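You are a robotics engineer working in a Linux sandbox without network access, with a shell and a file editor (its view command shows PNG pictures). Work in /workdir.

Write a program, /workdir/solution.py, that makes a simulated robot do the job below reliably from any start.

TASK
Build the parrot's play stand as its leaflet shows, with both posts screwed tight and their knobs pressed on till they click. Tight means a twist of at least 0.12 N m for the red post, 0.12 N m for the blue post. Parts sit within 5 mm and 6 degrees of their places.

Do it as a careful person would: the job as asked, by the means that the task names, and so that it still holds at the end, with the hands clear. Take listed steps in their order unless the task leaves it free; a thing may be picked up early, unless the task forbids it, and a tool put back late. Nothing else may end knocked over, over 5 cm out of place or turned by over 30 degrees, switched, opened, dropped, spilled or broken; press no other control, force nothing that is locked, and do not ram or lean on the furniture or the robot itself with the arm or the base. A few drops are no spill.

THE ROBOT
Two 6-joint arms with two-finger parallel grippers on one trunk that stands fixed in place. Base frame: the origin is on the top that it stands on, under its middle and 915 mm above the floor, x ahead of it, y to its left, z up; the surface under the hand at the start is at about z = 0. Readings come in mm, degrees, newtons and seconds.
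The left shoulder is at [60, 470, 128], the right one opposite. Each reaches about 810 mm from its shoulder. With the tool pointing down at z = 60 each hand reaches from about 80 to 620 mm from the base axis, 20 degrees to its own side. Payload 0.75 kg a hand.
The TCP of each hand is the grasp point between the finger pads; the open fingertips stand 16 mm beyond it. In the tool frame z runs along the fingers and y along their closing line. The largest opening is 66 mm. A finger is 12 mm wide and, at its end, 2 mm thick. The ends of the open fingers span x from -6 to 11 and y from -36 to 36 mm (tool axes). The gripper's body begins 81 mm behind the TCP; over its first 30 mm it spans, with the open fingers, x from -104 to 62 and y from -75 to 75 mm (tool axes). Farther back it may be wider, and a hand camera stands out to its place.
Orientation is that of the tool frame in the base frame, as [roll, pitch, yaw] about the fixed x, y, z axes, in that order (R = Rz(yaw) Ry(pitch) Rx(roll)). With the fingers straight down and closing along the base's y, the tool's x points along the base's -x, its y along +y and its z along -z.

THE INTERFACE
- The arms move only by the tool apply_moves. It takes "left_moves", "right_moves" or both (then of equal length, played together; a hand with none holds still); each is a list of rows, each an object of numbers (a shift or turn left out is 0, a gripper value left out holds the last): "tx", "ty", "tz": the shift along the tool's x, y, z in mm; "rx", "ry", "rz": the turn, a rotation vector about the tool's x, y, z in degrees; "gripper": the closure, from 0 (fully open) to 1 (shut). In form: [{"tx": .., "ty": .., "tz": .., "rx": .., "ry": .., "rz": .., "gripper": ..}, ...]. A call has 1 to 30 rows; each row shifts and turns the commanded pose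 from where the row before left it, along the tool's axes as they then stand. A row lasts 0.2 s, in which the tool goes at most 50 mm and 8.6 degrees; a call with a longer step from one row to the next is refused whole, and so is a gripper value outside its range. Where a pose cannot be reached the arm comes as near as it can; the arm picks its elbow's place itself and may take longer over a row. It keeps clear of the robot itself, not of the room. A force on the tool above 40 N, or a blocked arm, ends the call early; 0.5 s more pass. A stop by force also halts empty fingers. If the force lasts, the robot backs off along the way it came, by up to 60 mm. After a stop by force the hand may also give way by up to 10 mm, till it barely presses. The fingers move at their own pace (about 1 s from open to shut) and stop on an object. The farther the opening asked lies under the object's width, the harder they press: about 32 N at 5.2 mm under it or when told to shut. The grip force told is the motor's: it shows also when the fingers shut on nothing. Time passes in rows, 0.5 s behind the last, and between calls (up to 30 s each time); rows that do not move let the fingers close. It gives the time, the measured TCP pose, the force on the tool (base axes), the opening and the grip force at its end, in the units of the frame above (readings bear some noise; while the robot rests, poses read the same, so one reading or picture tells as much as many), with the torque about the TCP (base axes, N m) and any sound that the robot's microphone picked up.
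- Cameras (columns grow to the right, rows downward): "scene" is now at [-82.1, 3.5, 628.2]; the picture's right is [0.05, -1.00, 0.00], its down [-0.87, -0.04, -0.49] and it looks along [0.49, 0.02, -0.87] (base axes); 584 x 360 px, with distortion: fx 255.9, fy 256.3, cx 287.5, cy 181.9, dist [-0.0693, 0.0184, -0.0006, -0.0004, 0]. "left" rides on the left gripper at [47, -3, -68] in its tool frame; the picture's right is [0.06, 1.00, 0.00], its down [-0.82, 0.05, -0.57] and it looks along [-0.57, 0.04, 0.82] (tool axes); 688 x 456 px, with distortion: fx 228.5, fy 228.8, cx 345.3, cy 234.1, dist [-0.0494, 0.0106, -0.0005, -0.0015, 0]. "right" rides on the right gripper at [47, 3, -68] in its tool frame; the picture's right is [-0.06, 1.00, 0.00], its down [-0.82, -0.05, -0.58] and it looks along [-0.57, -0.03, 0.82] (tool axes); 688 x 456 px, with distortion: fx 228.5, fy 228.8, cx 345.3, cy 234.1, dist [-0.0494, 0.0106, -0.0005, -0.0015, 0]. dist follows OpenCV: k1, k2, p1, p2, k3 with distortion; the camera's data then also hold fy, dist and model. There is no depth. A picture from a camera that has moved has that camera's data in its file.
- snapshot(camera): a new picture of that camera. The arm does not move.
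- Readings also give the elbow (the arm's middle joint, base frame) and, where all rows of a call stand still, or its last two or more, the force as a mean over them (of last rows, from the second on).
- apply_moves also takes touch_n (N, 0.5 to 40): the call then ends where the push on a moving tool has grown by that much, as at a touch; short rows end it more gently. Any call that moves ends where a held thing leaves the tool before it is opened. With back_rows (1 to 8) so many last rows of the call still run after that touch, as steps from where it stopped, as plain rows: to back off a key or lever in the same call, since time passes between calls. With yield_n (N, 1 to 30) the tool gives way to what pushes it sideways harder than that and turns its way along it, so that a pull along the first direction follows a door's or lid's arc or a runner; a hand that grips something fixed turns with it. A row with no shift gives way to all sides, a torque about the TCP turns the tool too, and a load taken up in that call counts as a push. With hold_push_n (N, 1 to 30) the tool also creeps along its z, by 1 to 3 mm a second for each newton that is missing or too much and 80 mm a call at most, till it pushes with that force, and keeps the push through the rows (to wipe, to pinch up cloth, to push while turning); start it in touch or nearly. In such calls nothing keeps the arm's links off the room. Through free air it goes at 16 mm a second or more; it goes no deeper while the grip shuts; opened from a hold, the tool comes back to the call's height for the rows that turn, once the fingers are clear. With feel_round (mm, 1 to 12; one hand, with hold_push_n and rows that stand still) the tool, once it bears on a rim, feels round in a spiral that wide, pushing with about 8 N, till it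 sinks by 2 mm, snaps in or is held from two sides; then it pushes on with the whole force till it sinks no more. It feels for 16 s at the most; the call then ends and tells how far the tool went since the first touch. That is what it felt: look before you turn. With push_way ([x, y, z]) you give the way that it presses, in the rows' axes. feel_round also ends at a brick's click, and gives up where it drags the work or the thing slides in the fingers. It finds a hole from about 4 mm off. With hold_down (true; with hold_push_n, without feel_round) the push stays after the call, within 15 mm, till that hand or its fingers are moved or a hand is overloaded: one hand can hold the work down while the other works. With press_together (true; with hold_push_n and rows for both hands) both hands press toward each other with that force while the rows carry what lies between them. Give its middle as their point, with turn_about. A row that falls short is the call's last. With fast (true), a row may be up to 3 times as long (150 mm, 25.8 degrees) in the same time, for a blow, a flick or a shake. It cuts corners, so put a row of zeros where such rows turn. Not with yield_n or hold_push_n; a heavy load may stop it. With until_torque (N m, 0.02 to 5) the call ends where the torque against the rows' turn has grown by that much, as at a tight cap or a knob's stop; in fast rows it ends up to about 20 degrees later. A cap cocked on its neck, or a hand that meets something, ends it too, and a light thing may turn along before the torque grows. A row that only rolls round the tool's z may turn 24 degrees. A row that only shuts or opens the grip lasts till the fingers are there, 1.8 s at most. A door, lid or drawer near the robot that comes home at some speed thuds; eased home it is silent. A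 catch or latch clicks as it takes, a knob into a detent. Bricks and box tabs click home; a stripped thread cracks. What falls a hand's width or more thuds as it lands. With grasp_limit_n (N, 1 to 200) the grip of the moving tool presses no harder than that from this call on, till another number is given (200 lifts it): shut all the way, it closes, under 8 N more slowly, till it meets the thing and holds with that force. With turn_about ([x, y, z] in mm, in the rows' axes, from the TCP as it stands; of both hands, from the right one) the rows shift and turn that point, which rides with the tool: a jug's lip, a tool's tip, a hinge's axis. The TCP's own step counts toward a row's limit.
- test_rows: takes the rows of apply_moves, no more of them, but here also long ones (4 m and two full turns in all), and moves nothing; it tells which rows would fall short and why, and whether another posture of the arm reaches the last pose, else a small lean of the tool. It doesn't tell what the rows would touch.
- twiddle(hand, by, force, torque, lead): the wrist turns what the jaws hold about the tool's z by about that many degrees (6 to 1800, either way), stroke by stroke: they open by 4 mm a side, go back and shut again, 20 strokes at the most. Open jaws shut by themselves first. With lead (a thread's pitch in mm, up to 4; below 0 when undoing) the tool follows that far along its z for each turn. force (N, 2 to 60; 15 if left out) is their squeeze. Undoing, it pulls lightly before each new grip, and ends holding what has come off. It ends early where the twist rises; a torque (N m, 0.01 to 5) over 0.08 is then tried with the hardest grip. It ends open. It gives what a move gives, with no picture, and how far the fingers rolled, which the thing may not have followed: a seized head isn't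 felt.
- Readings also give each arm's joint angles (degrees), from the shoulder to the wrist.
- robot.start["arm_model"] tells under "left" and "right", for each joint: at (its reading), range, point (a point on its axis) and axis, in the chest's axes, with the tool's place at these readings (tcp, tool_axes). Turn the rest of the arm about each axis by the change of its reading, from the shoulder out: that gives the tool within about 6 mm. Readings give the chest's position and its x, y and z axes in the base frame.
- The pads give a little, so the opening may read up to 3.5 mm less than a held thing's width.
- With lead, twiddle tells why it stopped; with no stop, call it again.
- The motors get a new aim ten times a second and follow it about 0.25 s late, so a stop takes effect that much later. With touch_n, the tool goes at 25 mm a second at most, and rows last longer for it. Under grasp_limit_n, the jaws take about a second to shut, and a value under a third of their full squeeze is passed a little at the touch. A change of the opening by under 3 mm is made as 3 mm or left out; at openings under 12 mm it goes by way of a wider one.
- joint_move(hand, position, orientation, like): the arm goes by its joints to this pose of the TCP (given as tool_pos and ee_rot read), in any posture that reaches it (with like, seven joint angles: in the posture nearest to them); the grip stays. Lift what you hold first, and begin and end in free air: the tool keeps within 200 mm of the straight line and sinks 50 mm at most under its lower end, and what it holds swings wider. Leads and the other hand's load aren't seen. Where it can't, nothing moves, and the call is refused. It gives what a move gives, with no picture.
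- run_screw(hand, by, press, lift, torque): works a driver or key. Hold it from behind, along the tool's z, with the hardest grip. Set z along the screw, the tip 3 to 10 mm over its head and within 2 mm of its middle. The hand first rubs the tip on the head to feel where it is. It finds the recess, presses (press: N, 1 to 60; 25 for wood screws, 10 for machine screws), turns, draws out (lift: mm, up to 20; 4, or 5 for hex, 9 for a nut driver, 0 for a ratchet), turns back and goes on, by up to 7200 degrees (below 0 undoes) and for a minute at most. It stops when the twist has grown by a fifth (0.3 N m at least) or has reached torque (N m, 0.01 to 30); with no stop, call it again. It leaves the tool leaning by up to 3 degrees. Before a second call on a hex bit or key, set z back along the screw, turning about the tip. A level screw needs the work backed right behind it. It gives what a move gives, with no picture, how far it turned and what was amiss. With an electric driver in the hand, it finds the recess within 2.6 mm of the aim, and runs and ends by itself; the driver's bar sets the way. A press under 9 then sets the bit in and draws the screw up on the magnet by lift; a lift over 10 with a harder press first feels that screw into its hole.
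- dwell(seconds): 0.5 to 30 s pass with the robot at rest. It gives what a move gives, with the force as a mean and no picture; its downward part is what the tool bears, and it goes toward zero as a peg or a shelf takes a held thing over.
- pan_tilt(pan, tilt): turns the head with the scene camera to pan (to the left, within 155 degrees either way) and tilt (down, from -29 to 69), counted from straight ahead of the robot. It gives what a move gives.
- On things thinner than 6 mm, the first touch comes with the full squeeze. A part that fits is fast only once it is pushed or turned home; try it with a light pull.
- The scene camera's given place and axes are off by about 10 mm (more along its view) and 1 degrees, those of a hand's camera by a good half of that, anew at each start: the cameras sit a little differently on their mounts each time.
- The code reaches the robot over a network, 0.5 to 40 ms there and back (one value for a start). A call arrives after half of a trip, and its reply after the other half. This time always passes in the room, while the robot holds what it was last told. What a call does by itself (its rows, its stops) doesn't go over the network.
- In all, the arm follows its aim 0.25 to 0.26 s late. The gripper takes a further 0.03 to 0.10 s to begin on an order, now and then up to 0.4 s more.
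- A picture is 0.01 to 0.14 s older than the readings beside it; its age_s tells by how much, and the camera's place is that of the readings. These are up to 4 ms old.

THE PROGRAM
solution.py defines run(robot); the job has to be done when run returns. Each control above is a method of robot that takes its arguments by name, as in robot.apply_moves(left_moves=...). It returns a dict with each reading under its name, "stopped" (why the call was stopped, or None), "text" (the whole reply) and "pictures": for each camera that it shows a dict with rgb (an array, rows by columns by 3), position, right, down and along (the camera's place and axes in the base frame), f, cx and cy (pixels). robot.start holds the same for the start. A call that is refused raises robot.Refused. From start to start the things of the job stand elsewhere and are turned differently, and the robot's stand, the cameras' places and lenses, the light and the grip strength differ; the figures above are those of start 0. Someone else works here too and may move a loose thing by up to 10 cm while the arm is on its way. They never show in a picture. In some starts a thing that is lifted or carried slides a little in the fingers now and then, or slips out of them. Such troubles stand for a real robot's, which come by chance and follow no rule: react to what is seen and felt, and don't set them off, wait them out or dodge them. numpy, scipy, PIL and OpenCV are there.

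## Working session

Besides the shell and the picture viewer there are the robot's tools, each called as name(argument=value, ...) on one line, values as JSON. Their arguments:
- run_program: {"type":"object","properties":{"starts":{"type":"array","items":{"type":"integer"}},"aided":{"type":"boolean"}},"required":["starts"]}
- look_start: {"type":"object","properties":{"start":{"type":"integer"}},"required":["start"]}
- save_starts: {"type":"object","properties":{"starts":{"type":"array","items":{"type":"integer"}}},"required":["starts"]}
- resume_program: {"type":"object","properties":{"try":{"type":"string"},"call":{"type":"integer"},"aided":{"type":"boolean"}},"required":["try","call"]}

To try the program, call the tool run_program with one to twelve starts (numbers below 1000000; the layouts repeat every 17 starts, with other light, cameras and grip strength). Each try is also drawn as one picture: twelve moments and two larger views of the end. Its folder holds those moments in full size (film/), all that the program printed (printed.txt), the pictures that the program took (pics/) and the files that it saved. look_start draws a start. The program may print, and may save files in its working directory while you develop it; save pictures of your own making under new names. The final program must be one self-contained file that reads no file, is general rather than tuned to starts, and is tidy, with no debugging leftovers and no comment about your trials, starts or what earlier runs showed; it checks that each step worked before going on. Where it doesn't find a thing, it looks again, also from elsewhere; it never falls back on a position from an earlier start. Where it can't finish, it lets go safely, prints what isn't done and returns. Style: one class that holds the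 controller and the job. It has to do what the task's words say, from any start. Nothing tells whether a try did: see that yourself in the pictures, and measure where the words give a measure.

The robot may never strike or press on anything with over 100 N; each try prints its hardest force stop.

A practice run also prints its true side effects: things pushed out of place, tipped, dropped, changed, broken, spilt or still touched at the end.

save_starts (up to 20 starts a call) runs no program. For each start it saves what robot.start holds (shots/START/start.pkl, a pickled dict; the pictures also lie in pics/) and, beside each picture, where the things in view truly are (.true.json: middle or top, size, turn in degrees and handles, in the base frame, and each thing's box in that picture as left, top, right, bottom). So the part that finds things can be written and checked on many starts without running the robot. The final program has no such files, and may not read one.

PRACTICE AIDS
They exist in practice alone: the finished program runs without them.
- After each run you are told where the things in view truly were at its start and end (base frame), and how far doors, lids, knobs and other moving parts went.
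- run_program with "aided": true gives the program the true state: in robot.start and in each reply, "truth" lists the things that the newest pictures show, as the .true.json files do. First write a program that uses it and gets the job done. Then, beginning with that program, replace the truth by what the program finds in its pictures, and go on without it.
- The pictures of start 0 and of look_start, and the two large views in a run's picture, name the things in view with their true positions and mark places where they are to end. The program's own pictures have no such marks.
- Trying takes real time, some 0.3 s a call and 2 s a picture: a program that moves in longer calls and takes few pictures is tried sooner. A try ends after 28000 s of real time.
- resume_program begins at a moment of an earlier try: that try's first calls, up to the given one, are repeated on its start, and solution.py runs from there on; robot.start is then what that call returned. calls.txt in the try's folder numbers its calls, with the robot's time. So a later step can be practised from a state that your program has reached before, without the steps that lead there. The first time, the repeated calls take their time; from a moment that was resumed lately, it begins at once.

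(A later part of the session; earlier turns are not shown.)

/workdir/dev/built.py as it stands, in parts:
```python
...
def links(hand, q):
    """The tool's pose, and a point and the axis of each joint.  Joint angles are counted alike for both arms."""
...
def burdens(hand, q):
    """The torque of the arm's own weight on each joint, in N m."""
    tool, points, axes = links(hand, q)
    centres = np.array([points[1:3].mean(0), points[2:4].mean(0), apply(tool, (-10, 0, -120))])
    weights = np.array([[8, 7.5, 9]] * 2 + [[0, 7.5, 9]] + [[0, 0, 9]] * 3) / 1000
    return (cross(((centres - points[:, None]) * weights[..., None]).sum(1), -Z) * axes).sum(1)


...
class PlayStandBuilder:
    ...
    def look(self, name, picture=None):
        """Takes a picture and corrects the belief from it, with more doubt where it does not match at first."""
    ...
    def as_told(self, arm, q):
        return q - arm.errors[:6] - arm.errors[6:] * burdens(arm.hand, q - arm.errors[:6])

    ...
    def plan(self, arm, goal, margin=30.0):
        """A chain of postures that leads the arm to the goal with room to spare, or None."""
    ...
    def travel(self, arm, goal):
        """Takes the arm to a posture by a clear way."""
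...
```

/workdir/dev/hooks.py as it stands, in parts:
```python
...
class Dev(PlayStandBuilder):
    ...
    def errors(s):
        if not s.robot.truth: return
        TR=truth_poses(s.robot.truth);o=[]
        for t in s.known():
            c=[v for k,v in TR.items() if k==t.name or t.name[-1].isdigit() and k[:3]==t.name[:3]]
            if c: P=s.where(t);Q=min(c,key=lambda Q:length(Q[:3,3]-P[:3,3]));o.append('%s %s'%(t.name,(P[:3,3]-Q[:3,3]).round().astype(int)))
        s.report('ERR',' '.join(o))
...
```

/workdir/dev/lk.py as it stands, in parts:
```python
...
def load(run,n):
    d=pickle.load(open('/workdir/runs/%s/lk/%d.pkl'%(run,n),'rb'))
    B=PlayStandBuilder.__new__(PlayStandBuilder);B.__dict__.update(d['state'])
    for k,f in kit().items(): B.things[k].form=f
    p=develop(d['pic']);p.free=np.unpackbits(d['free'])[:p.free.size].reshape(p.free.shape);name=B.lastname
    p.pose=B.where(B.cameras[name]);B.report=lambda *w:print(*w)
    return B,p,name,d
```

```bash
cd /workdir && cat src/j_job.py; cat dev/hooks.py; cat dev/final.py
```

```text
    # ------------------------------------------------------------ screwing

    def roll(self, arm, by, pace=23.0, **options):
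        """Turns the last joint alone, and tells why it stopped early if it did."""
        count = min(int(abs(by) / pace) + 1, 30)
        arm.aim = arm.aim @ about(2, by)
        amiss = self.note(self.robot.apply_moves(**{arm.hand + '_moves': [{'rz': by / count}] * count}, **options))
        if amiss:
            self.guess_aim(arm)
        return amiss

    def twist(self, arm, post, by, pace, torque):
        """Grips the post from above and turns it; tells whether the twist rose by torque."""
        def grasp():
            tool = self.where(arm.tool)
            return pose(apply(self.where(post), SCREW_HOLD[:3, 3]), align(tool[:3, 2], -Z) @ tool[:3, :3])

        self.steer(arm, arm.tool, grasp, 1.2)
        self.grip(arm, 0, grasp_limit_n=200)
        if not -6 < arm.opening - post.style.width < 3:
            raise Trouble(f'the fingers have missed the {post.name}')
        before = arm.q[5]
        stopped = self.roll(arm, by, pace, until_torque=torque)
        self.report('twist', torque, arm.q[5] - before, self.reading[arm.hand + '_torque'][2], bool(stopped), gap(post.seat, post.place)[2])
        self.grip(arm, 40)
        self.loosen(post, (0.1, 0.1, 1.5, 0.3, 0.3, 0))
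        self.loosen(self.base, (1.5, 1.5, 0, 0, 0, 0.7))
        if stopped and 'torque' not in stopped and 'left the tool' not in stopped:
            raise Trouble(stopped)
        return bool(stopped)

    def screw(self, post):
        """Screws a post that stands in its hole down till it is tight."""
        def height():
            return gap(post.seat, post.place)[2]

        rise = gap(self.seat_of(post), self.where(post))[2]
        self.put(post, shifted(post.seat, rise * Z), (0.3, 0.3, 1.5, 0.5, 0.5, 0), self.base)
        held = ANY_YAW @ SCREW_HOLD
        ways = np.vstack([np.stack([held @ pose(away), held], 1) for away in (-70 * Z, 40 * X - 25 * Z, -40 * X - 25 * Z)])
        costs = {hand: self.rate(arm, self.where(post) @ ways, 40)[0] for hand, arm in self.arms.items()}
        arm = self.arms[min(HANDS, key=lambda hand: costs[hand].min())]
        near, on = ways[costs[arm.hand].argmin()]
        if costs[arm.hand].min() == np.inf:
            raise Trouble(f'no hand can turn the {post.name}')
        self.report('screw', arm.hand, costs[arm.hand].min(), near[:3, 3])
        self.park(self.other(arm))
        arm.closure = 1 - 40 / OPEN
        self.reach(arm, self.where(post) @ near)
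        self.steer(arm, arm.tool, lambda: self.where(post) @ near, 4.0, 2)
        self.expect_free(self.glide(arm, self.where(post) @ on, 8.0))
        for stroke in range(8):
            self.expect_free(self.roll(arm, -150 - arm.q[5]))
            if self.twist(arm, post, 300, 23 if height() > 3 else 10, 0.1):
                self.expect_free(self.roll(arm, np.clip(arm.q[5], -150, 90) - arm.q[5] - 1))
                post.fast = (self.twist(arm, post, 28, 4, 0.17) or self.twist(arm, post, 22, 4, 0.13)) and height() < 2
                if post.fast:
                    break
        self.look(arm.hand)
        self.report('height', gap(post.seat, post.place))
        self.expect_free(self.roll(arm, self.joints_to(arm, self.where(post) @ on)[5] - self.posture(arm)[5]))
        self.expect_free(self.glide(arm, self.where(post) @ near))
        if not post.fast:
            raise Trouble(f'the {post.name} does not get tight')

    # ------------------------------------------------------------ pressing

    def bear(self, arm, force):
        """Makes the tool push down with about that force, by commanding each joint as far as it will trail."""
        tool, points, axes = links(arm.hand, arm.q)
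        load = burdens(arm.hand, arm.q)
        extra = (cross(apply(tool, 16 * Z) - points, -force / 1000 * Z) * axes).sum(1)
        lead = np.clip(extra / 0.5, -1, 1)
        aim = links(arm.hand, arm.q + (arm.trail * np.c_[load - extra, lead, lead * np.abs(load - extra)]).sum(1))[0]
        return self.command(arm, [*between(arm.aim, aim, 3), aim, aim])

    def press(self, knob):
        """Presses a knob that stands on its pin down with the fingertips, till it clicks."""
        def over(height):
            return shifted(pose(self.where(knob)[:3, 3]) @ tool, height * Z)

        tools = np.array([hold_at(27 * Z, lean, depth=16) @ pose(-min(lean / 2.5, 4) * X) for lean in (0, 10, 20, 30)])
        tools = (ANY_YAW @ tools[:, None]).reshape(-1, 4, 4)
        ways = np.stack([shifted(tools, self.where(knob)[:3, 3] + height * Z) for height in (25, 4)], 1)
        costs = {hand: self.rate(arm, ways, 8)[0] + angle_between(tools[:, :3, 2], -Z) / 12 for hand, arm in self.arms.items()}
        arm = self.arms[min(HANDS, key=lambda hand: costs[hand].min())]
        tool = tools[costs[arm.hand].argmin()]
        if costs[arm.hand].min() == np.inf:
            raise Trouble(f'no hand can press the {knob.name}')
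        self.report('press', arm.hand, costs[arm.hand].min(), angle_between(tool[:3, 2], -Z))
        self.park(self.other(arm))
        self.grip(arm, 8)
        self.reach(arm, over(25))
        self.steer(arm, arm.tool, lambda: over(25), 4.0, 1)
        self.expect_free(self.glide(arm, over(6), 5.0))
        self.steer(arm, arm.tool, lambda: over(5), 1.2)
        self.expect_free(self.glide(arm, over(-3), 3.0, free=False))
        for force in (10, 17, 24, 30, 36):
            if self.clicked or self.bear(arm, force):
                break
            self.report('bear', force, self.reading[arm.hand + '_contact_force'], gap(over(0), self.where(arm.tool)))
        knob.fast = self.clicked
        self.expect_free(self.glide(arm, over(25), 5.0, free=False))
        self.loosen(knob, (0.5, 0.5, 2, 0, 0, 0))
        self.loosen(self.base, (1.5, 1.5, 0, 0, 0, 0.7))
        self.look(arm.hand)
        self.report('knob at', gap(knob.seat, knob.place))
        if not knob.fast:
            raise Trouble(f'the {knob.name} does not click')

    # ------------------------------------------------------------ the job

    def draw_back(self, arm):
        """Gets a hand clear of whatever it is close to, with what it holds."""
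        clearance = self.clearances(arm, self.posture(arm)).min()
        if arm.held:
            now = self.offsets(arm, arm.held, self.seat_of(arm.held))
            over_seat = length(gap(self.seat_of(arm.held), self.where(arm.held))[:2]) < 15
            self.lift(arm, max(25 * (clearance < 12), over_seat * (arm.held.style.rise - now.height)))
        elif clearance < 12:
            self.grip(arm, arm.opening + 17 * (arm.closure > 0.95))
            for distance in (70, 35):
                if leeway(self.joints_to(arm, self.where(arm.tool) @ pose(-distance * Z)) - arm.errors[:6]) > 0:
                    return self.back_off(arm, distance)

    def confirm(self, thing):
        """Makes sure where a thing is: by a look at where it was, or else by a search."""
        if not (thing.found and self.is_there(thing)):
            self.search(thing, apply(self.where(thing), thing.form.middle)[:2])

    def recover(self, thing, regrip):
        """Gets the hands clear after trouble with a part, and makes sure where things are."""
        self.watching = False
        for arm in self.arms.values():
            self.draw_back(arm)
        self.confirm(self.base)
        if not self.holder(thing):
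            self.confirm(thing)
        elif regrip:
            self.put_aside(self.holder(thing))

    def check_on_parts(self):
        """Looks over the table from the head for things that are no longer where they were."""
        picture = self.look('scene')
        self.report('scene', ' '.join('%s:%d/%d' % (t.name[0] + t.name.split()[-1][0], 100 * t.share, t.shown) for t in self.known()))
        for thing in self.known():
            if thing.parent is None and thing.share < 0.3 and thing.shown > 12 and self.has_moved('scene', picture, thing):
                self.confirm(thing)

    def install(self, thing):
        """Puts a part in its place and makes it fast, starting over after each trouble."""
        for attempt in range(6):
            try:
                if attempt or not thing.found:
                    self.recover(thing, regrip=attempt % 2 == 0)
                if not self.is_seated(thing):
                    if not self.holder(thing):
                        self.check_on_parts()
                        self.fetch(thing)
                    self.clicked = False
                    self.bring(self.holder(thing))
                if not thing.fast:
                    (self.screw if thing.kind == 'post' else self.press)(thing)
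                self.checkpoint('DONE ' + thing.name)
                return
            except (Trouble, self.robot.Refused) as trouble:
                self.report('TROUBLE', trouble)
                self.checkpoint('trouble')
        if not self.is_seated(thing):
            raise Trouble(f'the {thing.name} could not be put in its place')

    def inspect(self):
        """Looks the stand over with both hands; a part that neither sees in its place counts as lost."""
        shares = {}
        for arm in self.arms.values():
            self.park(self.other(arm))
            picture = self.view(arm, self.where(self.base)[:2, 3], 450)
            if picture:
                self.look(arm.hand, picture)
                for thing in self.known():
                    if thing.shown > 15:
                        shares[thing.name] = max(thing.share, shares.get(thing.name, 0))
        self.report('inspect', {name: round(float(share), 2) for name, share in shares.items()})
        for name, share in shares.items():
            self.things[name].found = share > 0.25

    def left_to_do(self):
        return [thing for thing in map(self.things.get, seats()) if not (self.is_seated(thing) and thing.fast)]

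    def build(self):
        self.survey()
        self.checkpoint('survey')
        for thing in self.left_to_do():
            self.install(thing)
        self.inspect()
        for thing in self.left_to_do():
            self.install(thing)

    def finish(self):
        """Leaves nothing in the hands, takes them out of the way and says what is not done."""
        for arm in self.arms.values():
            try:
                self.draw_back(arm)
                if arm.held:
                    self.put_aside(arm)
                self.park(arm)
            except (Trouble, self.robot.Refused) as trouble:
                print(trouble)
        names = [thing.name for thing in self.left_to_do()]
        print('Not done: ' + ', '.join(names) if names else 'The play stand is built.')

    def run(self):
        try:
            self.build()
        except (Trouble, self.robot.Refused) as trouble:
            print(f'Giving up: {trouble}')
        self.finish()
"""Dev wrapper: logs calls, saves overlays and checkpoints."""
from core import *
import built,traceback
class Spy:
    def __init__(s,robot,B): s.r=robot;s.B=B;s.start=robot.start;s.Refused=robot.Refused;s.calls=0;s.seen={};s.last=robot.start;s.truth=robot.start.get('truth');s.robot0=s.truth or []
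    def __getattr__(s,name):
        f=getattr(s.r,name)
        def g(**kw):
            if s.calls>=getattr(s.B,'limit',1e9): raise RuntimeError('call limit')
            s.calls+=1;r=f(**kw)
            if r.get('truth'):
                s.truth=r['truth']
                held=[a.held.kind for a in s.B.arms.values() if a.held] if hasattr(s.B,'arms') else []
                for t in s.truth:
                    c=np.array(t['centre']);old=s.seen.setdefault(t['name'],[])
                    if not any(length(c-o)<4.5 for o in old):
                        if old and len(old)>=sum(u['name']==t['name'] for u in s.robot0) and not any(h in t['name'] for h in held): s.B.report('   TRUTH',t['name'],c,t['yaw'],t['tilt'])
                        old.append(c)
            if name not in('snapshot','test_rows'):
                s.last=r;extra=[l for l in r['text'].split('\n') if l and not l.startswith(('left_','right_','clock','chest','head','stops so far')) and 'joints allow' not in l]
                if extra: s.B.report('   TEXT',name,' | '.join(extra))
            return r
        return g
class Dev(PlayStandBuilder):
    keep=True
    def __init__(s,robot,resume=None):
        s.out=open('out.txt','w');s.t0=time.time();s.n=0;s.moves=[];s.verbose=True
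        os.makedirs('ov',exist_ok=True);os.makedirs('lk',exist_ok=True);os.makedirs('cp',exist_ok=True)
        if resume:
            d=pickle.load(open(resume,'rb'));s.__dict__.update(d['state']);s.robot=Spy(robot,s);s.robot.calls=d['calls'];s.reading=robot.start
            for n,f in kit().items():
                t=s.things[n];t.form=f;t.style=STYLES.get(t.kind)
                if t.style: t.ends=t.style.ends
            for a in s.arms.values(): a.__dict__.setdefault('bias',np.zeros(6))
        else: super().__init__(Spy(robot,s))
    def report(s,*w):
        print('%4d %5.0f'%(s.robot.calls,s.reading.get('clock',0)),*[round(x,2) if isinstance(x,float) else x for x in w],file=s.out,flush=True)
    def dump(s,path,picture):
        forms={t.name:t.form for t in s.things.values()}
        for t in s.things.values(): t.form=None
        st={k:v for k,v in s.__dict__.items() if k not in('out','robot','t0','reading','moves','lastdata','limit','most_troubles')}
        pickle.dump(dict(state=st,pic=s.lastdata,free=np.packbits(picture.free),truth=s.robot.truth),open(path,'wb'))
        for t in s.things.values(): t.form=forms[t.name]
    def take_picture(s,name,data=None):
        s.lastdata=data or s.robot.snapshot(camera=name)['pictures'][name];s.lastname=name
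        return super().take_picture(name,s.lastdata)
    def checkpoint(s,tag=''):
        st={k:v for k,v in s.__dict__.items() if k not in('out','robot','t0','reading','moves','lastdata','limit','most_troubles')}
        pickle.dump(dict(state=st,calls=s.robot.calls),open('cp/%d.pkl'%s.robot.calls,'wb'));s.report('CHECKPOINT',tag,'real %.0f'%(time.time()-s.t0))
        if tag=='trouble':
            s.most_troubles=getattr(s,'most_troubles',99)-1
            if s.most_troubles<=0: raise RuntimeError('trouble limit')
    def look(s,name,picture=None):
        cam=s.cameras[name];picture=picture or s.take_picture(name);p0=s.where(cam)
        if s.keep: s.dump('lk/%d.pkl'%s.robot.calls,picture)
        super().look(name,picture)
        if s.verbose: s.report('  look',name,gap(p0,s.where(cam)),' '.join('%s:%d/%d'%(t.name[0]+t.name.split()[-1][0],100*t.share,t.shown) for t in s.known() if t.shown>(5 if s.verbose==2 else 20) and (s.verbose==2 or t is s.base or t.parent or t.share<.4)))
        cv2.imwrite('ov/%04d_%s.jpg'%(s.robot.calls,name),overlay(s,picture,name,1.5,label='%d %s'%(s.robot.calls,name)),[cv2.IMWRITE_JPEG_QUALITY,90])
        return picture
    def track(s,arm,postures,free=True,**o):
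        q0=arm.q.copy();r=super().track(arm,postures,free,**o)
        s.moves.append((arm.hand,q0,[s.as_told(arm,q) for q in postures[-4:]],arm.q.copy(),free,r,len(postures),s.robot.calls))
        return r
    def errors(s):
        if not s.robot.truth: return
        TR=truth_poses(s.robot.truth);o=[]
        for t in s.known():
            c=[v for k,v in TR.items() if k==t.name or t.name[-1].isdigit() and k[:3]==t.name[:3]]
            if c: P=s.where(t);Q=min(c,key=lambda Q:length(Q[:3,3]-P[:3,3]));o.append('%s %s'%(t.name,(P[:3,3]-Q[:3,3]).round().astype(int)))
        s.report('ERR',' '.join(o))
    def guarded(s,f):
        try: f()
        except Exception: s.report(traceback.format_exc());print(traceback.format_exc()[-120:])
        pickle.dump(s.moves,open('moves.pkl','wb'));s.report('END real %.0f'%(time.time()-s.t0))
"""Writes the self-contained program (no reports, no checkpoints) to the given path."""
import re,sys
sys.path.insert(0,'/workdir/dev')
from build import build
s=build()
s=re.sub(r"\n    def report\(self.*\n.*\n","",s)
out=[]
for l in s.split('\n'):
    if re.match(r"\s*self\.(report|checkpoint)\(",l):
        if out[-1].rstrip().endswith(':'): out.append(re.match(r"\s*",l).group()+'pass')
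        continue
    out.append(l)
s='\n'.join(out).rstrip()+'\n\n\ndef run(robot):\n    PlayStandBuilder(robot).run()\n'
open(sys.argv[1],'w').write(s);compile(s,'s','exec')
```

```bash
cd /workdir && cat dev/ed.py dev/sum.py dev/lk.py dev/ov.py; cat dev/build.py; ls dev; nproc; free -g
```

```text
def sub(f,a,b):
    import glob
    f=glob.glob('/workdir/src/'+f+'*')[0];s=open(f).read(); assert s.count(a)==1,(f,s.count(a),a); open(f,'w').write(s.replace(a,b))
def method(f,name,text):
    """Replaces a method or function by text (empty: removes it)."""
    import glob,re
    f=glob.glob('/workdir/src/'+f+'*')[0];s=open(f).read()
    m=re.search(r'^( *)def %s\('%name,s,re.M) if not re.search(r'^(    |)def %s\('%name,s,re.M) else re.search(r'^(    |)def %s\('%name,s,re.M)
    ind=len(m.group(1));e=re.search(r'\n+(?= {0,%d}[^ \n])|\n*\Z'%ind,s[m.end():])
    open(f,'w').write(s[:m.start()]+text.strip('\n')+s[m.end()+e.start():] if text else s[:m.start()]+s[m.end()+e.end():])
import sys,re,glob
for run in sys.argv[1:]:
  for d in sorted(glob.glob('/workdir/runs/'+run+'*')):
    L=open(d+'/out.txt').read().split('\n');print('==',d[14:],[l for l in L if 'END' in l][-1:])
    o=[];aims=rims=last=0
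    for l in L:
        if ' aim ' in l: aims+=1
        if ' rim ' in l: rims+=1
        if 'DONE' in l:
            n=int(l.split()[0]);o.append('%s %d(a%d r%d)'%(''.join(w[0] if k==0 else w[:2] for k,w in enumerate(l.split('DONE ')[1].split(' real')[0].split())),n-last,aims,rims));last=n;aims=rims=0
    print(' '.join(o))
    k=0
    for l in L:
        if ('TROUBLE' in l or 'Error' in l or 'inspect' in l and False or 'TEXT' in l and 'torque grew' not in l and 'snap' not in l or 'TRUTH' in l and 'base' not in l and 'post' not in l) and k<int(__import__('os').environ.get('K',14)): print(l[:150]);k+=1
from core import *
import hooks
def load(run,n):
    d=pickle.load(open('/workdir/runs/%s/lk/%d.pkl'%(run,n),'rb'))
    B=PlayStandBuilder.__new__(PlayStandBuilder);B.__dict__.update(d['state'])
    for k,f in kit().items(): B.things[k].form=f
    p=develop(d['pic']);p.free=np.unpackbits(d['free'])[:p.free.size].reshape(p.free.shape);name=B.lastname
    p.pose=B.where(B.cameras[name]);B.report=lambda *w:print(*w)
    return B,p,name,d
import sys,glob,cv2,numpy as np,os
os.environ['NOBUILD']='1'
sys.path.insert(0,'/workdir/dev')
from core import tile
d=sys.argv[1] if not sys.argv[1].isdigit() or len(sys.argv[1])==3 and sys.argv[1][0]=='0' and False else None
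a=sys.argv[1:]
run=sorted(glob.glob('/workdir/runs/*'))[-1]
if '_' in a[0]: run='/workdir/runs/'+a.pop(0)
crop=None;sc=0.7
ims=[]
for x in a:
    if x.startswith('c='): crop=[int(v) for v in x[2:].split(',')];continue
    if x.startswith('s='): sc=float(x[2:]);continue
    for f in sorted(glob.glob(run+'/ov/%04d_*.jpg'%int(x))):
        im=cv2.imread(f)
        if crop: im=im[crop[1]:crop[3],crop[0]:crop[2]].copy();cv2.putText(im,x,(5,20),0,0.6,(0,255,255),2)
        ims.append(cv2.resize(im,None,fx=sc,fy=sc,interpolation=cv2.INTER_AREA if sc<1 else cv2.INTER_CUBIC))
tile(ims,max(1,min(len(ims),int(1500/ims[0].shape[1]))))
import glob
def build():
    s=''.join(open(f).read() for f in sorted(glob.glob('/workdir/src/[a-z]_*.py')))
    open('/workdir/dev/built.py','w').write(s)
    return s
if __name__=='__main__': build()
__pycache__
ac.py
bare.py
build.py
built.py
c.png
c2.png
cam.py
cams.py
clr.py
core.py
core_old.py
creeps.npy
crop.py
dev_solution.py
dims.py
ed.py
final.py
fing.py
fing2.py
fingerfit.py
fitk.py
g1.py
g2.py
g3.py
hist.py
hooks.py
jq.py
kin.py
layout.py
leaf.png
lib.py
list.py
lk.py
mast.py
mast2.py
mast3.py
mont0.png
mont1.png
mv.py
noise.py
o.sh
offline.py
offline2.py
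offline3.py
ov.py
p1.py
p2.py
poses004.pkl
rough.py
s1.png
s2.png
sheet.py
st.py
st2.py
st3.py
st4.py
st5.py
steps.py
steps2.py
steps3.py
sum.py
t2.py
t3.py
t_search.py
z.py
2
               total        used        free      shared  buff/cache   available
Mem:               3           0           3           0           0           3
Swap:              0           0           0
```

```bash
cd /workdir && cat dev/core.py; head -c 5000 runs/043_start18/out.txt | cut -c1-200
```

```text
import sys,os,pickle,json,time
sys.path.insert(0,'/workdir/dev')
if not os.environ.get('NOBUILD'):
    from build import build; build()
from built import *
np.set_printoptions(precision=2,suppress=True,linewidth=170)
def overlay(B,pic,name,scale=1.5,crop=None,label=None):
    im=cv2.resize(np.clip(pic.rgb,0,255).astype(np.uint8)[:,:,::-1],None,fx=scale,fy=scale,interpolation=cv2.INTER_CUBIC)
    sp=np.vstack([B.arm_spheres(a) for h,a in B.arms.items() if h!=name])
    if B.known():
        m=visible_marks(pic,[(t.form,B.where(t)) for t in B.known()],sp)
        if len(m.points):
            g=np.maximum(0.4*length(m.slopes),1);off,f=find_edges(pic,m,2*g)
            for p,ok in zip(m.pixels,f&(np.abs(off)<1.1*g)):
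                cv2.circle(im,tuple(np.rint(((p+.5)*scale-.5)*16).astype(int)),15,(0,255,0) if ok else (255,0,255),-1,cv2.LINE_AA,4)
    if crop: im=im[int(crop[1]*scale):int(crop[3]*scale),int(crop[0]*scale):int(crop[2]*scale)].copy()
    if label: cv2.putText(im,label,(5,20),0,0.6,(0,255,255),2)
    return im
def tile(ims,cols,out='/workdir/dev/c.png'):
    h=max(i.shape[0] for i in ims);w=max(i.shape[1] for i in ims)
    ims=[cv2.copyMakeBorder(i,0,h-i.shape[0],0,w-i.shape[1],0) for i in ims]
    while len(ims)%cols: ims.append(ims[0]*0)
    cv2.imwrite(out,np.vstack([np.hstack(ims[i:i+cols]) for i in range(0,len(ims),cols)]))
def truth_poses(truth):
    out={};n={}
    for t in truth:
        k=t['name'].replace('play stand ','').replace(' chew','').replace('ladder ','').replace('treat ','');x,y,z=t['centre']
        if k in('side','rung','cup'): n[k]=n.get(k,0)+1;k+=' %d'%n[k]
        out[k]=flat(x,y,12.3 if 'rung' in k else t['foot_top_z'][0],t['yaw']+(90 if 'rung' in k else 0))
    return out
   5     6   cand base scene 0.94 [254. -78.   0.] 0.92 252
   5     6   cand red post scene 0.83 [352. 314.   8.] 0.88 49
   5     6   cand blue post scene 0.85 [348. 238.   8.] 0.9 46
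   5     6   cand red knob scene 1.0 [270. 330.   5.] 1.0 15
   5     6   cand blue knob scene 1.0 [268. 268.   5.] 1.0 15
   5     6   cand yellow ring scene 0.89 [ 410. -474.    5.] 0.89 20
   5     6   cand green ring scene 1.0 [262. 194.   5.] 1.0 27
   7    10   cand base left 0.77 [ 290. -114.    0.] 0.9 322
   7    10   cand base left 0.57 [ 340. -124.    0.] 0.37 359
   7    10   cand base left 0.56 [342. -98.   0.] 0.32 374
   7    10   cand base left 0.53 [ 364. -124.    0.] 0.01 359
   7    10   cand base left 0.5 [384. -96.   0.] 0.05 354
   7    10   cand base left 0.5 [452. -82.   0.] 0.04 282
   7    10   look left [ 1.1   0.88  0.31  0.02  0.18 -0.07] bb:89/321
   7    10   cand perch left 0.99 [254. 130.   5.] 0.73 183
   9    14   look left [ 0.39  0.45  0.36  0.28 -0.09 -0.26] bb:93/107
   9    14   cand cup 1 left 0.91 [174. 322.   5.] 0.74 65
   9    14   cand cup 1 left 0.9 [170. 234.   5.] 0.82 56
   9    14   cand cup 2 left 0.91 [174. 322.   5.] 0.71 65
   9    14   cand cup 2 left 0.55 [350. 282.   5.] 0.52 38
  12    20   cand base right 0.76 [ 272. -116.    0.] 0.92 368
  12    20   look right [-0.21  0.44  0.02 -0.09 -0.19  0.07] bb:91/367
  12    20   cand side 1 right 0.66 [ 360. -360.    5.] 0.65 161
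  12    20   cand side 1 right 0.62 [ 420. -350.    5.] 0.74 166
  12    20   cand side 1 right 0.58 [ 390. -302.    5.] 0.05 119
  12    20   cand side 2 right 0.66 [ 360. -360.    5.] 0.65 161
  12    20   cand rung 1 right 0.99 [ 256.  -324.    12.3] 0.95 88
  14    24   look right [ 1.9   0.22  0.58  0.04 -0.23 -0.03] bb:94/352
  14    24   cand rung 2 right 1.0 [ 274.  -442.    12.3] 0.98 86
  14    24   cand rung 3 right 1.0 [ 286.  -500.    12.3] 0.99 86
  14    24   cand rung 4 right 1.0 [ 268.  -382.    12.3] 0.99 85
  15    27 CHECKPOINT survey real 33
  16    27   look scene [-1.33 -1.16 -1.6   0.09 -0.15  0.04] bb:91/251
  16    27 scene bb:91/251 rp:89/49 bp:94/46 rk:100/14 bk:100/14 yr:100/17 gr:100/27 pp:83/86 s1:78/51 s2:83/55 r1:84/33 r2:69/32 r3:73/32 r4:88/32 c1:70/27 c2:80/27
  16    27 way red post 2.03 left [-0.92  0.   55.07]
  18    34   look left [ 0.09 -1.44 -2.14 -0.29  0.95 -0.83] bb:35/34
  18    34 at hand 0.79 147.43
  18    34   miss [ 0.79 -1.31  0.56 -1.7   0.16  1.17 -3.14] 1.79
  20    36   look left [-0.01  0.15  0.01  0.02 -0.01 -0.07] bb:38/35
  20    36   miss [-0.    0.56 -0.28  0.1   1.3   1.03  1.41] 0.56
  22    38   look left [ 0.01  0.08 -0.33 -0.07  0.   -0.02] bb:19/23
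  22    38   miss [-0.28  0.97 -0.27  0.99  0.44 -0.01 -0.43] 1.03
  23    40 gripped red post 19.8 32.8
  25    41   look left [-0.42 -0.36 -0.05  0.02  0.09  0.06] bb:28/30 rp:69/94
  25    41 in hand [-0.15 -0.15  1.16  0.12 -0.22 -0.05]
  27    51    TEXT apply_moves left hand out of reach, approached as far as the arm can: row 7 (row 7: the arm can't take that pose from this posture; short by 36.0 mm and 7.0 degrees)
  28    54 TROUBLE a pose is out of reach
  28    54 CHECKPOINT trouble real 80
  31    56    TEXT apply_moves left hand out of reach, approached as far as the arm can: row 5 (row 5: the arm can't take that pose from this posture; short by 17.0 mm and 4.0 degrees)
  32    60 TROUBLE a pose is out of reach
  32    60 CHECKPOINT trouble real 87
  37    69   look right [ 0.39 -0.24 -0.68 -0.01  0.03 -0.06] bb:97/427
  39    73   look scene [-0.08 -0.05 -0.18  0.   -0.01  0.  ] bb:90/251
  39    73 TROUBLE there is no room to put the red post down
  39    73 CHECKPOINT trouble real 106
  42    77   look right [-0.54 -0.34  0.24  0.07  0.07 -0.03] bb:96/425
  45    85   look left [-0.98  1.55 -1.8   0.03 -0.14 -0.09] bb:70/273 rp:76/93 r1:30/36 r2:25/33 r4:37/39
  45    85 slid [-0.29  0.15  0.7  -0.03 -0.64  0.1 ] 0.77 93.95
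  45    85 CHECKPOINT hover real 124
  47    87   look left [ 0.45  0.18  0.32 -0.04 -0.03  0.08] bb:67/275 rp:78/93 r1:32/35 r2:22/32 r4:37/39
  48    87   look right [-1.22 -0.4  -1.07 -0.05 -0.02 -0.  ] bb:97/263 rp:92/100 pp:30/35
  48    87   aim [-2.31  5.69 -2.31  5.69 -0.29 -0.8  14.26] 6.14
  50    89   look left [-0.51 -0.2  -0.16  0.01 -0.02 -0.06] bb:77/259 rp:73/91 r1:14/32 r2:19/32 r4:30/38
  51    89   look right [-0.16 -0.1   0.76  0.03 -0.07 -0.03] bb:98/263 rp:81/116 pp:39/27
  51    89   aim [-1.04  1.87 -1.04  1.87  0.03  0.25  3.65] 2.14
  53    91   look left [ 0.07 -0.2   0.41 -0.03 -0.02 -0.01] bb:66/254 rp:72/91 r1:18/32 r2:13/32 r4:34/39
  54    91   look right [-0.05 -0.12 -0.14 -0.02 -0.01 -0.01] bb:97/264 rp:83/117 pp:39/23
  54    91   aim [-0.17 -0.31 -0.17 -0.31 -0.71 -0.34  4.66] 0.36
  56    92   look left [ 0.08  0.14 -0.32  0.06 -0.03  0.06] bb:83/237 rp:74/92 r1:1/31 r2:27/31 r4:33/35
  57    92   look right [-0.08 -0.11 -0.17 -0.   -0.01 -0.01] bb:98/263 rp:84/119
  57    92 rim [-0.63  0.75 -0.63  0.75  0.24  0.0
```

```bash
cd /workdir && ls runs/043_start18 && sed -n 24,36p runs/043_start18/calls.txt | cut -c1-250; cat dev/mv.py; cd dev; python3 mv.py 043_start18 24 46 | cut -c1-220
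```

```text
calls.txt
cp
film
film.png
lk
moves.pkl
out.txt
ov
pics
printed.txt
solution.py
24 41.3 s apply_moves
25 41.4 s snapshot
26 50.8 s apply_moves
27 53.0 s apply_moves
28 54.5 s dwell
29 55.4 s apply_moves
30 56.2 s joint_move
31 58.1 s apply_moves
32 59.7 s dwell
33 60.6 s apply_moves
34 61.4 s joint_move
35 66.1 s apply_moves
36 69.3 s apply_moves
import pickle,sys,numpy as np
np.set_printoptions(precision=0,suppress=True,linewidth=170)
M=pickle.load(open('/workdir/runs/%s/moves.pkl'%sys.argv[1],'rb'))
for m in M:
    if int(sys.argv[2])<=m[7]<=int(sys.argv[3]): print(m[7],m[0],m[6],'from',m[1],'to',m[2][-1],'got',m[3],m[5] or '')
24 left 5 from [  1.  26. 114. -50.  88. 144.] to [  1.  22. 114. -50.  91. 140.] got [  1.  22. 114. -51.  91. 141.] 
28 left 61 from [  1.  22. 114. -51.  91. 141.] to [-60.  16. 123.   3. -30.  -3.] got [-65. -39.  68. -18. -20.  -4.] a pose is out of reach
29 left 2 from [-65. -39.  68. -18. -20.  -4.] to [-65. -39.  67. -18. -21.  -4.] got [-65. -39.  68. -18. -20.  -4.] 
32 left 25 from [-66. -38.  68. -18. -20.  -4.] to [  7. -32. 100.   1.  89.  -3.] got [-52. -37.  74.  -7.  -0. -14.] a pose is out of reach
33 left 2 from [-52. -37.  74.  -7.  -0. -14.] to [-52. -37.  74.  -7.  -0. -14.] got [-52. -36.  74.  -7.   0. -14.] 
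35 left 21 from [-52. -36.  74.  -8.   0. -14.] to [  7. -32. 100.   1.  89.  -3.] got [  7. -31. 100.   1.  89.  -3.] 
36 right 13 from [ -8. -32. 100.  -3.  94.  -2.] to [ 62.   7.  63.  -3. 113.  -0.] got [ 62.   7.  63.  -3. 112.  -0.] 
38 right 13 from [ 62.   7.  63.  -3. 112.  -0.] to [ -8. -31. 100.  -3.  93.  -2.] got [ -7. -32. 100.  -4.  93.  -2.] 
40 left 2 from [  7. -31. 100.   1.  89.  -3.] to [  7. -31. 100.   1.  89.  -3.] got [  7. -31. 100.   2.  89.  -3.] 
41 right 13 from [ -7. -32. 100.  -4.  93.  -2.] to [ 62.   7.  62.  -3. 113.  -0.] got [ 62.   7.  62.  -3. 113.  -0.] 
44 left 27 from [  7. -31. 100.   2.  89.  -3.] to [-60.  16. 123.   3. -30.  -3.] got [-60.  16. 123.   3. -30.  -3.] 
46 right 9 from [ 62.   7.  62.  -3. 113.  -0.] to [61. 17. 84. -4. 71. -1.] got [61. 17. 84. -4. 71. -2.] 
```

```bash
cd /workdir/dev && cat > /tmp/t1.py <<'E'
import sys;sys.path.insert(0,'/workdir/dev')
from lk import *
import pickle
M=pickle.load(open('/workdir/runs/043_start18/moves.pkl','rb'))
B,p,name,d=load('043_start18',25)
B.look(name,p)
arm=B.arms['left']
m=[m for m in M if m[7]==28][0]
goal=m[2][-1]+arm.errors[:6]+arm.errors[6:]*burdens('left',m[2][-1])
ch=B.plan(arm,goal);print(np.array(ch))
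def track(arm,postures,**o):
    for k,q in enumerate(postures):
        t=B.as_told(arm,q);print(k+1,t.round(1),links('left',t)[0][:3,3].round())
B.track=track;arm.aim_known=True
B.travel(arm,goal)
E
python3 /tmp/t1.py | sed -n 1,50p
```

```text
[[  2.11  21.6  113.29 -52.01  94.05 143.64]
 [  2.11   8.73 105.34 -55.09 106.52 126.64]
 [-61.18 -41.34  64.51 -15.17 -23.91 -18.04]
 [-58.26  16.17 122.53   1.08 -26.41  -0.22]]
1 [  0.7  19.4 112.1 -51.1  92.8 137.7] [352. 318. 105.]
2 [  0.7  15.  109.4 -52.2  97.1 131.9] [356. 317. 146.]
3 [  0.7  10.6 106.7 -53.3 101.4 126. ] [354. 316. 188.]
4 [ -0.9   7.6 104.6 -52.4  99.9 120.1] [357. 309. 206.]
5 [ -3.6   5.4 102.9 -50.2  94.4 114. ] [368. 297. 210.]
6 [ -6.4   3.2 101.1 -47.9  88.6 107.5] [381. 285. 219.]
7 [ -9.3   0.9  99.2 -45.5  82.6 100.9] [393. 272. 233.]
8 [-12.2  -1.4  97.3 -43.1  76.6  94.1] [406. 259. 253.]
9 [-15.2  -3.8  95.4 -40.7  70.5  87.3] [416. 246. 278.]
10 [-18.1  -6.1  93.5 -38.3  64.5  80.7] [424. 233. 308.]
11 [-21.   -8.3  91.7 -35.9  58.6  74.1] [429. 221. 343.]
12 [-23.7 -10.5  89.9 -33.7  53.   67.9] [429. 211. 381.]
13 [-26.3 -12.6  88.2 -31.5  47.6  61.9] [425. 203. 420.]
14 [-28.9 -14.6  86.6 -29.5  42.4  56.1] [417. 197. 460.]
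15 [-31.3 -16.5  85.  -27.5  37.5  50.6] [406. 194. 500.]
16 [-33.6 -18.3  83.5 -25.6  32.7  45.3] [391. 194. 539.]
17 [-35.8 -20.1  82.1 -23.8  28.1  40.2] [374. 197. 578.]
18 [-37.9 -21.8  80.7 -22.   23.7  35.3] [354. 202. 614.]
19 [-40.  -23.4  79.4 -20.3  19.4  30.6] [333. 211. 649.]
20 [-42.  -25.   78.1 -18.9  15.3  26.1] [310. 222. 681.]
21 [-43.9 -26.5  76.9 -18.   11.5  21.8] [286. 235. 711.]
22 [-45.7 -27.9  75.7 -17.5   7.8  17.7] [263. 251. 737.]
23 [-47.4 -29.3  74.6 -17.2   4.2  13.8] [240. 268. 760.]
24 [-49.  -30.6  73.5 -17.2   0.8  10. ] [218. 287. 781.]
25 [-50.7 -31.9  72.4 -17.2  -2.6   6.2] [196. 309. 800.]
26 [-52.3 -33.2  71.4 -17.2  -6.    2.5] [174. 332. 816.]
27 [-53.9 -34.5  70.3 -17.2  -9.3  -1.2] [154. 358. 830.]
28 [-55.5 -35.7  69.3 -17.2 -12.6  -4.8] [134. 385. 842.]
29 [-57.1 -37.   68.2 -16.8 -16.   -8.5] [115. 414. 852.]
30 [-58.8 -38.3  67.1 -16.2 -19.4 -12.3] [ 97. 445. 859.]
31 [-60.4 -39.6  66.1 -15.3 -22.8 -16.1] [ 79. 477. 864.]
32 [-62.2 -41.   64.9 -14.  -26.4 -20. ] [ 62. 512. 867.]
33 [-62.5 -39.8  66.2 -13.3 -27.3 -20.5] [ 72. 492. 865.]
34 [-62.4 -37.8  68.2 -12.7 -27.4 -19.9] [ 91. 455. 859.]
35 [-62.3 -35.8  70.2 -12.2 -27.5 -19.3] [109. 419. 851.]
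36 [-62.2 -33.8  72.3 -11.6 -27.5 -18.7] [127. 383. 841.]
37 [-62.1 -31.8  74.3 -11.  -27.6 -18. ] [145. 347. 828.]
38 [-62.  -29.8  76.4 -10.4 -27.7 -17.4] [163. 313. 812.]
39 [-61.9 -27.7  78.4  -9.9 -27.8 -16.8] [180. 279. 795.]
40 [-61.8 -25.7  80.5  -9.3 -27.8 -16.1] [197. 247. 774.]
41 [-61.7 -23.6  82.6  -8.7 -27.9 -15.5] [213. 216. 752.]
42 [-61.6 -21.5  84.7  -8.1 -28.  -14.9] [228. 187. 727.]
43 [-61.5 -19.4  86.9  -7.5 -28.1 -14.2] [243. 159. 700.]
44 [-61.4 -17.3  89.   -6.9 -28.2 -13.5] [257. 132. 671.]
45 [-61.3 -15.2  91.2  -6.3 -28.2 -12.9] [271. 108. 640.]
46 [-61.1 -13.   93.3  -5.7 -28.3 -12.2] [283.  85. 607.]
```

```bash
cd /workdir && grep -n "" runs/043_start18/out.txt | awk -F: '{split($2,a," "); if (a[1]>=278 && a[1]<=300) print $2":"$3":"$4":"$5":"$6}' | cut -c1-170; cd dev; python3 mv.py 043_start18 280 300 | cut -c1-220
```

```text
 280   374   look right [ 0.03  0.2  -0.13 -0.04 -0.09 -0.01] bb:95/90 bp:95/91 gr:81/48:
 281   374   look left [-0.05  0.28 -0.11  0.03  0.02 -0.05] bb:88/133 rp:76/50 bp:86/92:
 281   374 left at [0.47 0.26 0.2  1.73 1.82 0.23] 0.81 48.44::::
 281   374 CHECKPOINT DONE green ring real 593::::
 282   374   look scene [-0.03  0.04 -0.06 -0.   -0.    0.  ] bb:86/148 rp:78/37 bp:75/20 yr:57/21
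 282   374 scene bb:86/148 rp:78/37 bp:75/20 rk:100/14 bk
 282   374 way perch 3.72 left [-3.11 -1.83 17.61]::::
 286   390   look left [ 0.84  0.59 -0.23 -0.03  0.13  0.14] bb:77/188:::
 286   390 at hand 0.88 132.28::::
 286   390   miss [-0.16  0.19 -0.13  0.18  0.07  0.16 -1.71] 0.24::::
 288   392   look left [-0.11  0.57  0.32  0.1  -0.04  0.08] bb:60/56:::
 288   392   miss [ 4.44  1.23  4.71  1.25 -0.24 -0.24  3.1 ] 4.87::::
 290   393   look left [-0.15 -0.22  0.45  0.13 -0.11 -0.04] bb:81/55:::
 290   393   miss [ 4.69  1.65  5.14  1.74 -0.77  0.85  3.53] 5.43::::
 292   394   look left [ 0.05  0.29 -0.04  0.02  0.01  0.04] bb:89/55:::
 292   394   miss [ 4.79  1.88  5.4   2.07 -1.65  2.35  3.81] 5.78::::
 294   396   look left [ 0.11  0.02  0.35 -0.02 -0.    0.02] bb:85/56:::
 294   396   miss [ 4.5   1.45  4.73  1.5  -0.42 -0.31  3.84] 4.96::::
 296   397   look left [ 0.16  0.5  -0.18  0.05  0.04  0.04] bb:89/55:::
 296   397   miss [ 5.05  1.71  5.6   1.84 -1.16  1.03  3.8 ] 5.9::::
 298   398   look left [ 0.16 -0.15  0.34 -0.01 -0.03 -0.02] bb:87/55:::
 298   398   miss [ 4.76  1.5   5.23  1.53 -0.3   0.14  3.72] 5.45::::
 299   400 TROUBLE the left hand does not get where it should::::
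 299   400 CHECKPOINT trouble real 632::::
 299   400 Traceback (most recent call last)::::
 299   400 END real 632::::
284 right 35 from [ 71.  28.  98. -49.  86. 131.] to [ -8. -32. 100.  -3.  93.  -2.] got [ -8. -32. 100.  -3.  93.  -3.] 
285 left 17 from [-51.  15.  68. -24.  66.  41.] to [-42.  28.  94. -29.  79. 151.] got [-42.  28.  94. -29.  79. 150.] 
287 left 6 from [-42.  28.  94. -29.  79. 150.] to [-45.  29.  98. -30.  73. 152.] got [-44.  28.  98. -30.  74. 152.] 
289 left 3 from [-44.  28.  98. -30.  74. 152.] to [-44.  29.  98. -31.  74. 153.] got [-44.  29.  98. -31.  74. 153.] 
291 left 3 from [-44.  29.  98. -31.  74. 153.] to [-44.  30.  98. -33.  75. 154.] got [-43.  29.  97. -32.  75. 154.] 
293 left 3 from [-43.  29.  97. -32.  75. 154.] to [-45.  29.  98. -30.  73. 152.] got [-44.  28.  98. -30.  74. 152.] 
295 left 3 from [-44.  28.  98. -30.  74. 152.] to [-44.  29.  98. -32.  74. 153.] got [-43.  29.  98. -32.  74. 153.] 
297 left 3 from [-43.  29.  98. -32.  74. 153.] to [-45.  29.  98. -30.  73. 152.] got [-44.  28.  98. -31.  74. 152.] 
299 left 3 from [-44.  28.  98. -31.  74. 152.] to [-44.  30.  98. -32.  74. 154.] got [-43.  29.  97. -32.  75. 153.] 
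```

```bash
cd /workdir && python3 dev/ov.py 043_start18 s=0.7 286 288 && ls runs/043_start18/film
```

```text
00_0s.png
01_20s.png
02_40s.png
03_69s.png
04_95s.png
05_121s.png
06_151s.png
07_181s.png
08_227s.png
09_277s.png
10_340s.png
11_400s.png
```

View /workdir/dev/c.png

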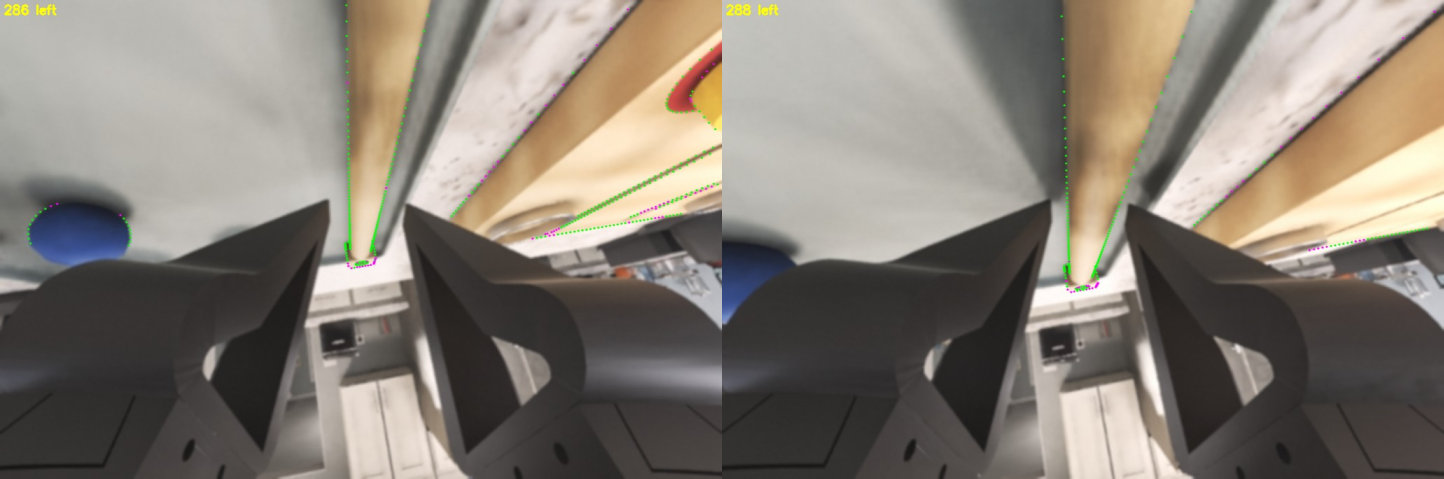

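```bash
cd /workdir && python3 - <<'E'
import json,glob,numpy as np
for s in range(17):
    f=glob.glob('shots/%d/pics/*scene*.true.json'%s)
    T=json.load(open(f[0]));T=T if isinstance(T,list) else T.get('things',T)
    if s==0: print([t['name'] for t in T]); print([t for t in T if 'tray' in t['name']])
    trays=[t for t in T if 'tray' in t['name']]
    o=[]
    for t in T:
        if any(k in t['name'] for k in('perch',)):
            for tr in trays:
                a=np.radians(tr['yaw']);R=np.array([[np.cos(a),np.sin(a)],[-np.sin(a),np.cos(a)]])
                p=R@(np.array(t['centre'][:2])-tr['centre'][:2])
                if np.abs(p).max()<200: o.append((p.round(),round(t['yaw']-tr['yaw']),tr['size']))
    print(s,o)
E
```

```text
['play stand base', 'ladder side', 'ladder side', 'ladder rung', 'ladder rung', 'ladder rung', 'ladder rung', 'treat cup', 'treat cup', 'yellow chew ring', 'green chew ring', 'perch', 'red post', 'red knob', 'blue post', 'blue knob']
[]
0 []
1 []
2 []
3 []
4 []
5 []
6 []
7 []
8 []
9 []
10 []
11 []
12 []
13 []
14 []
15 []
16 []
```

```bash
cd /workdir && python3 dev/ov.py 043_start18 s=0.7 7 9 12 14
```

```text
(no output)
```

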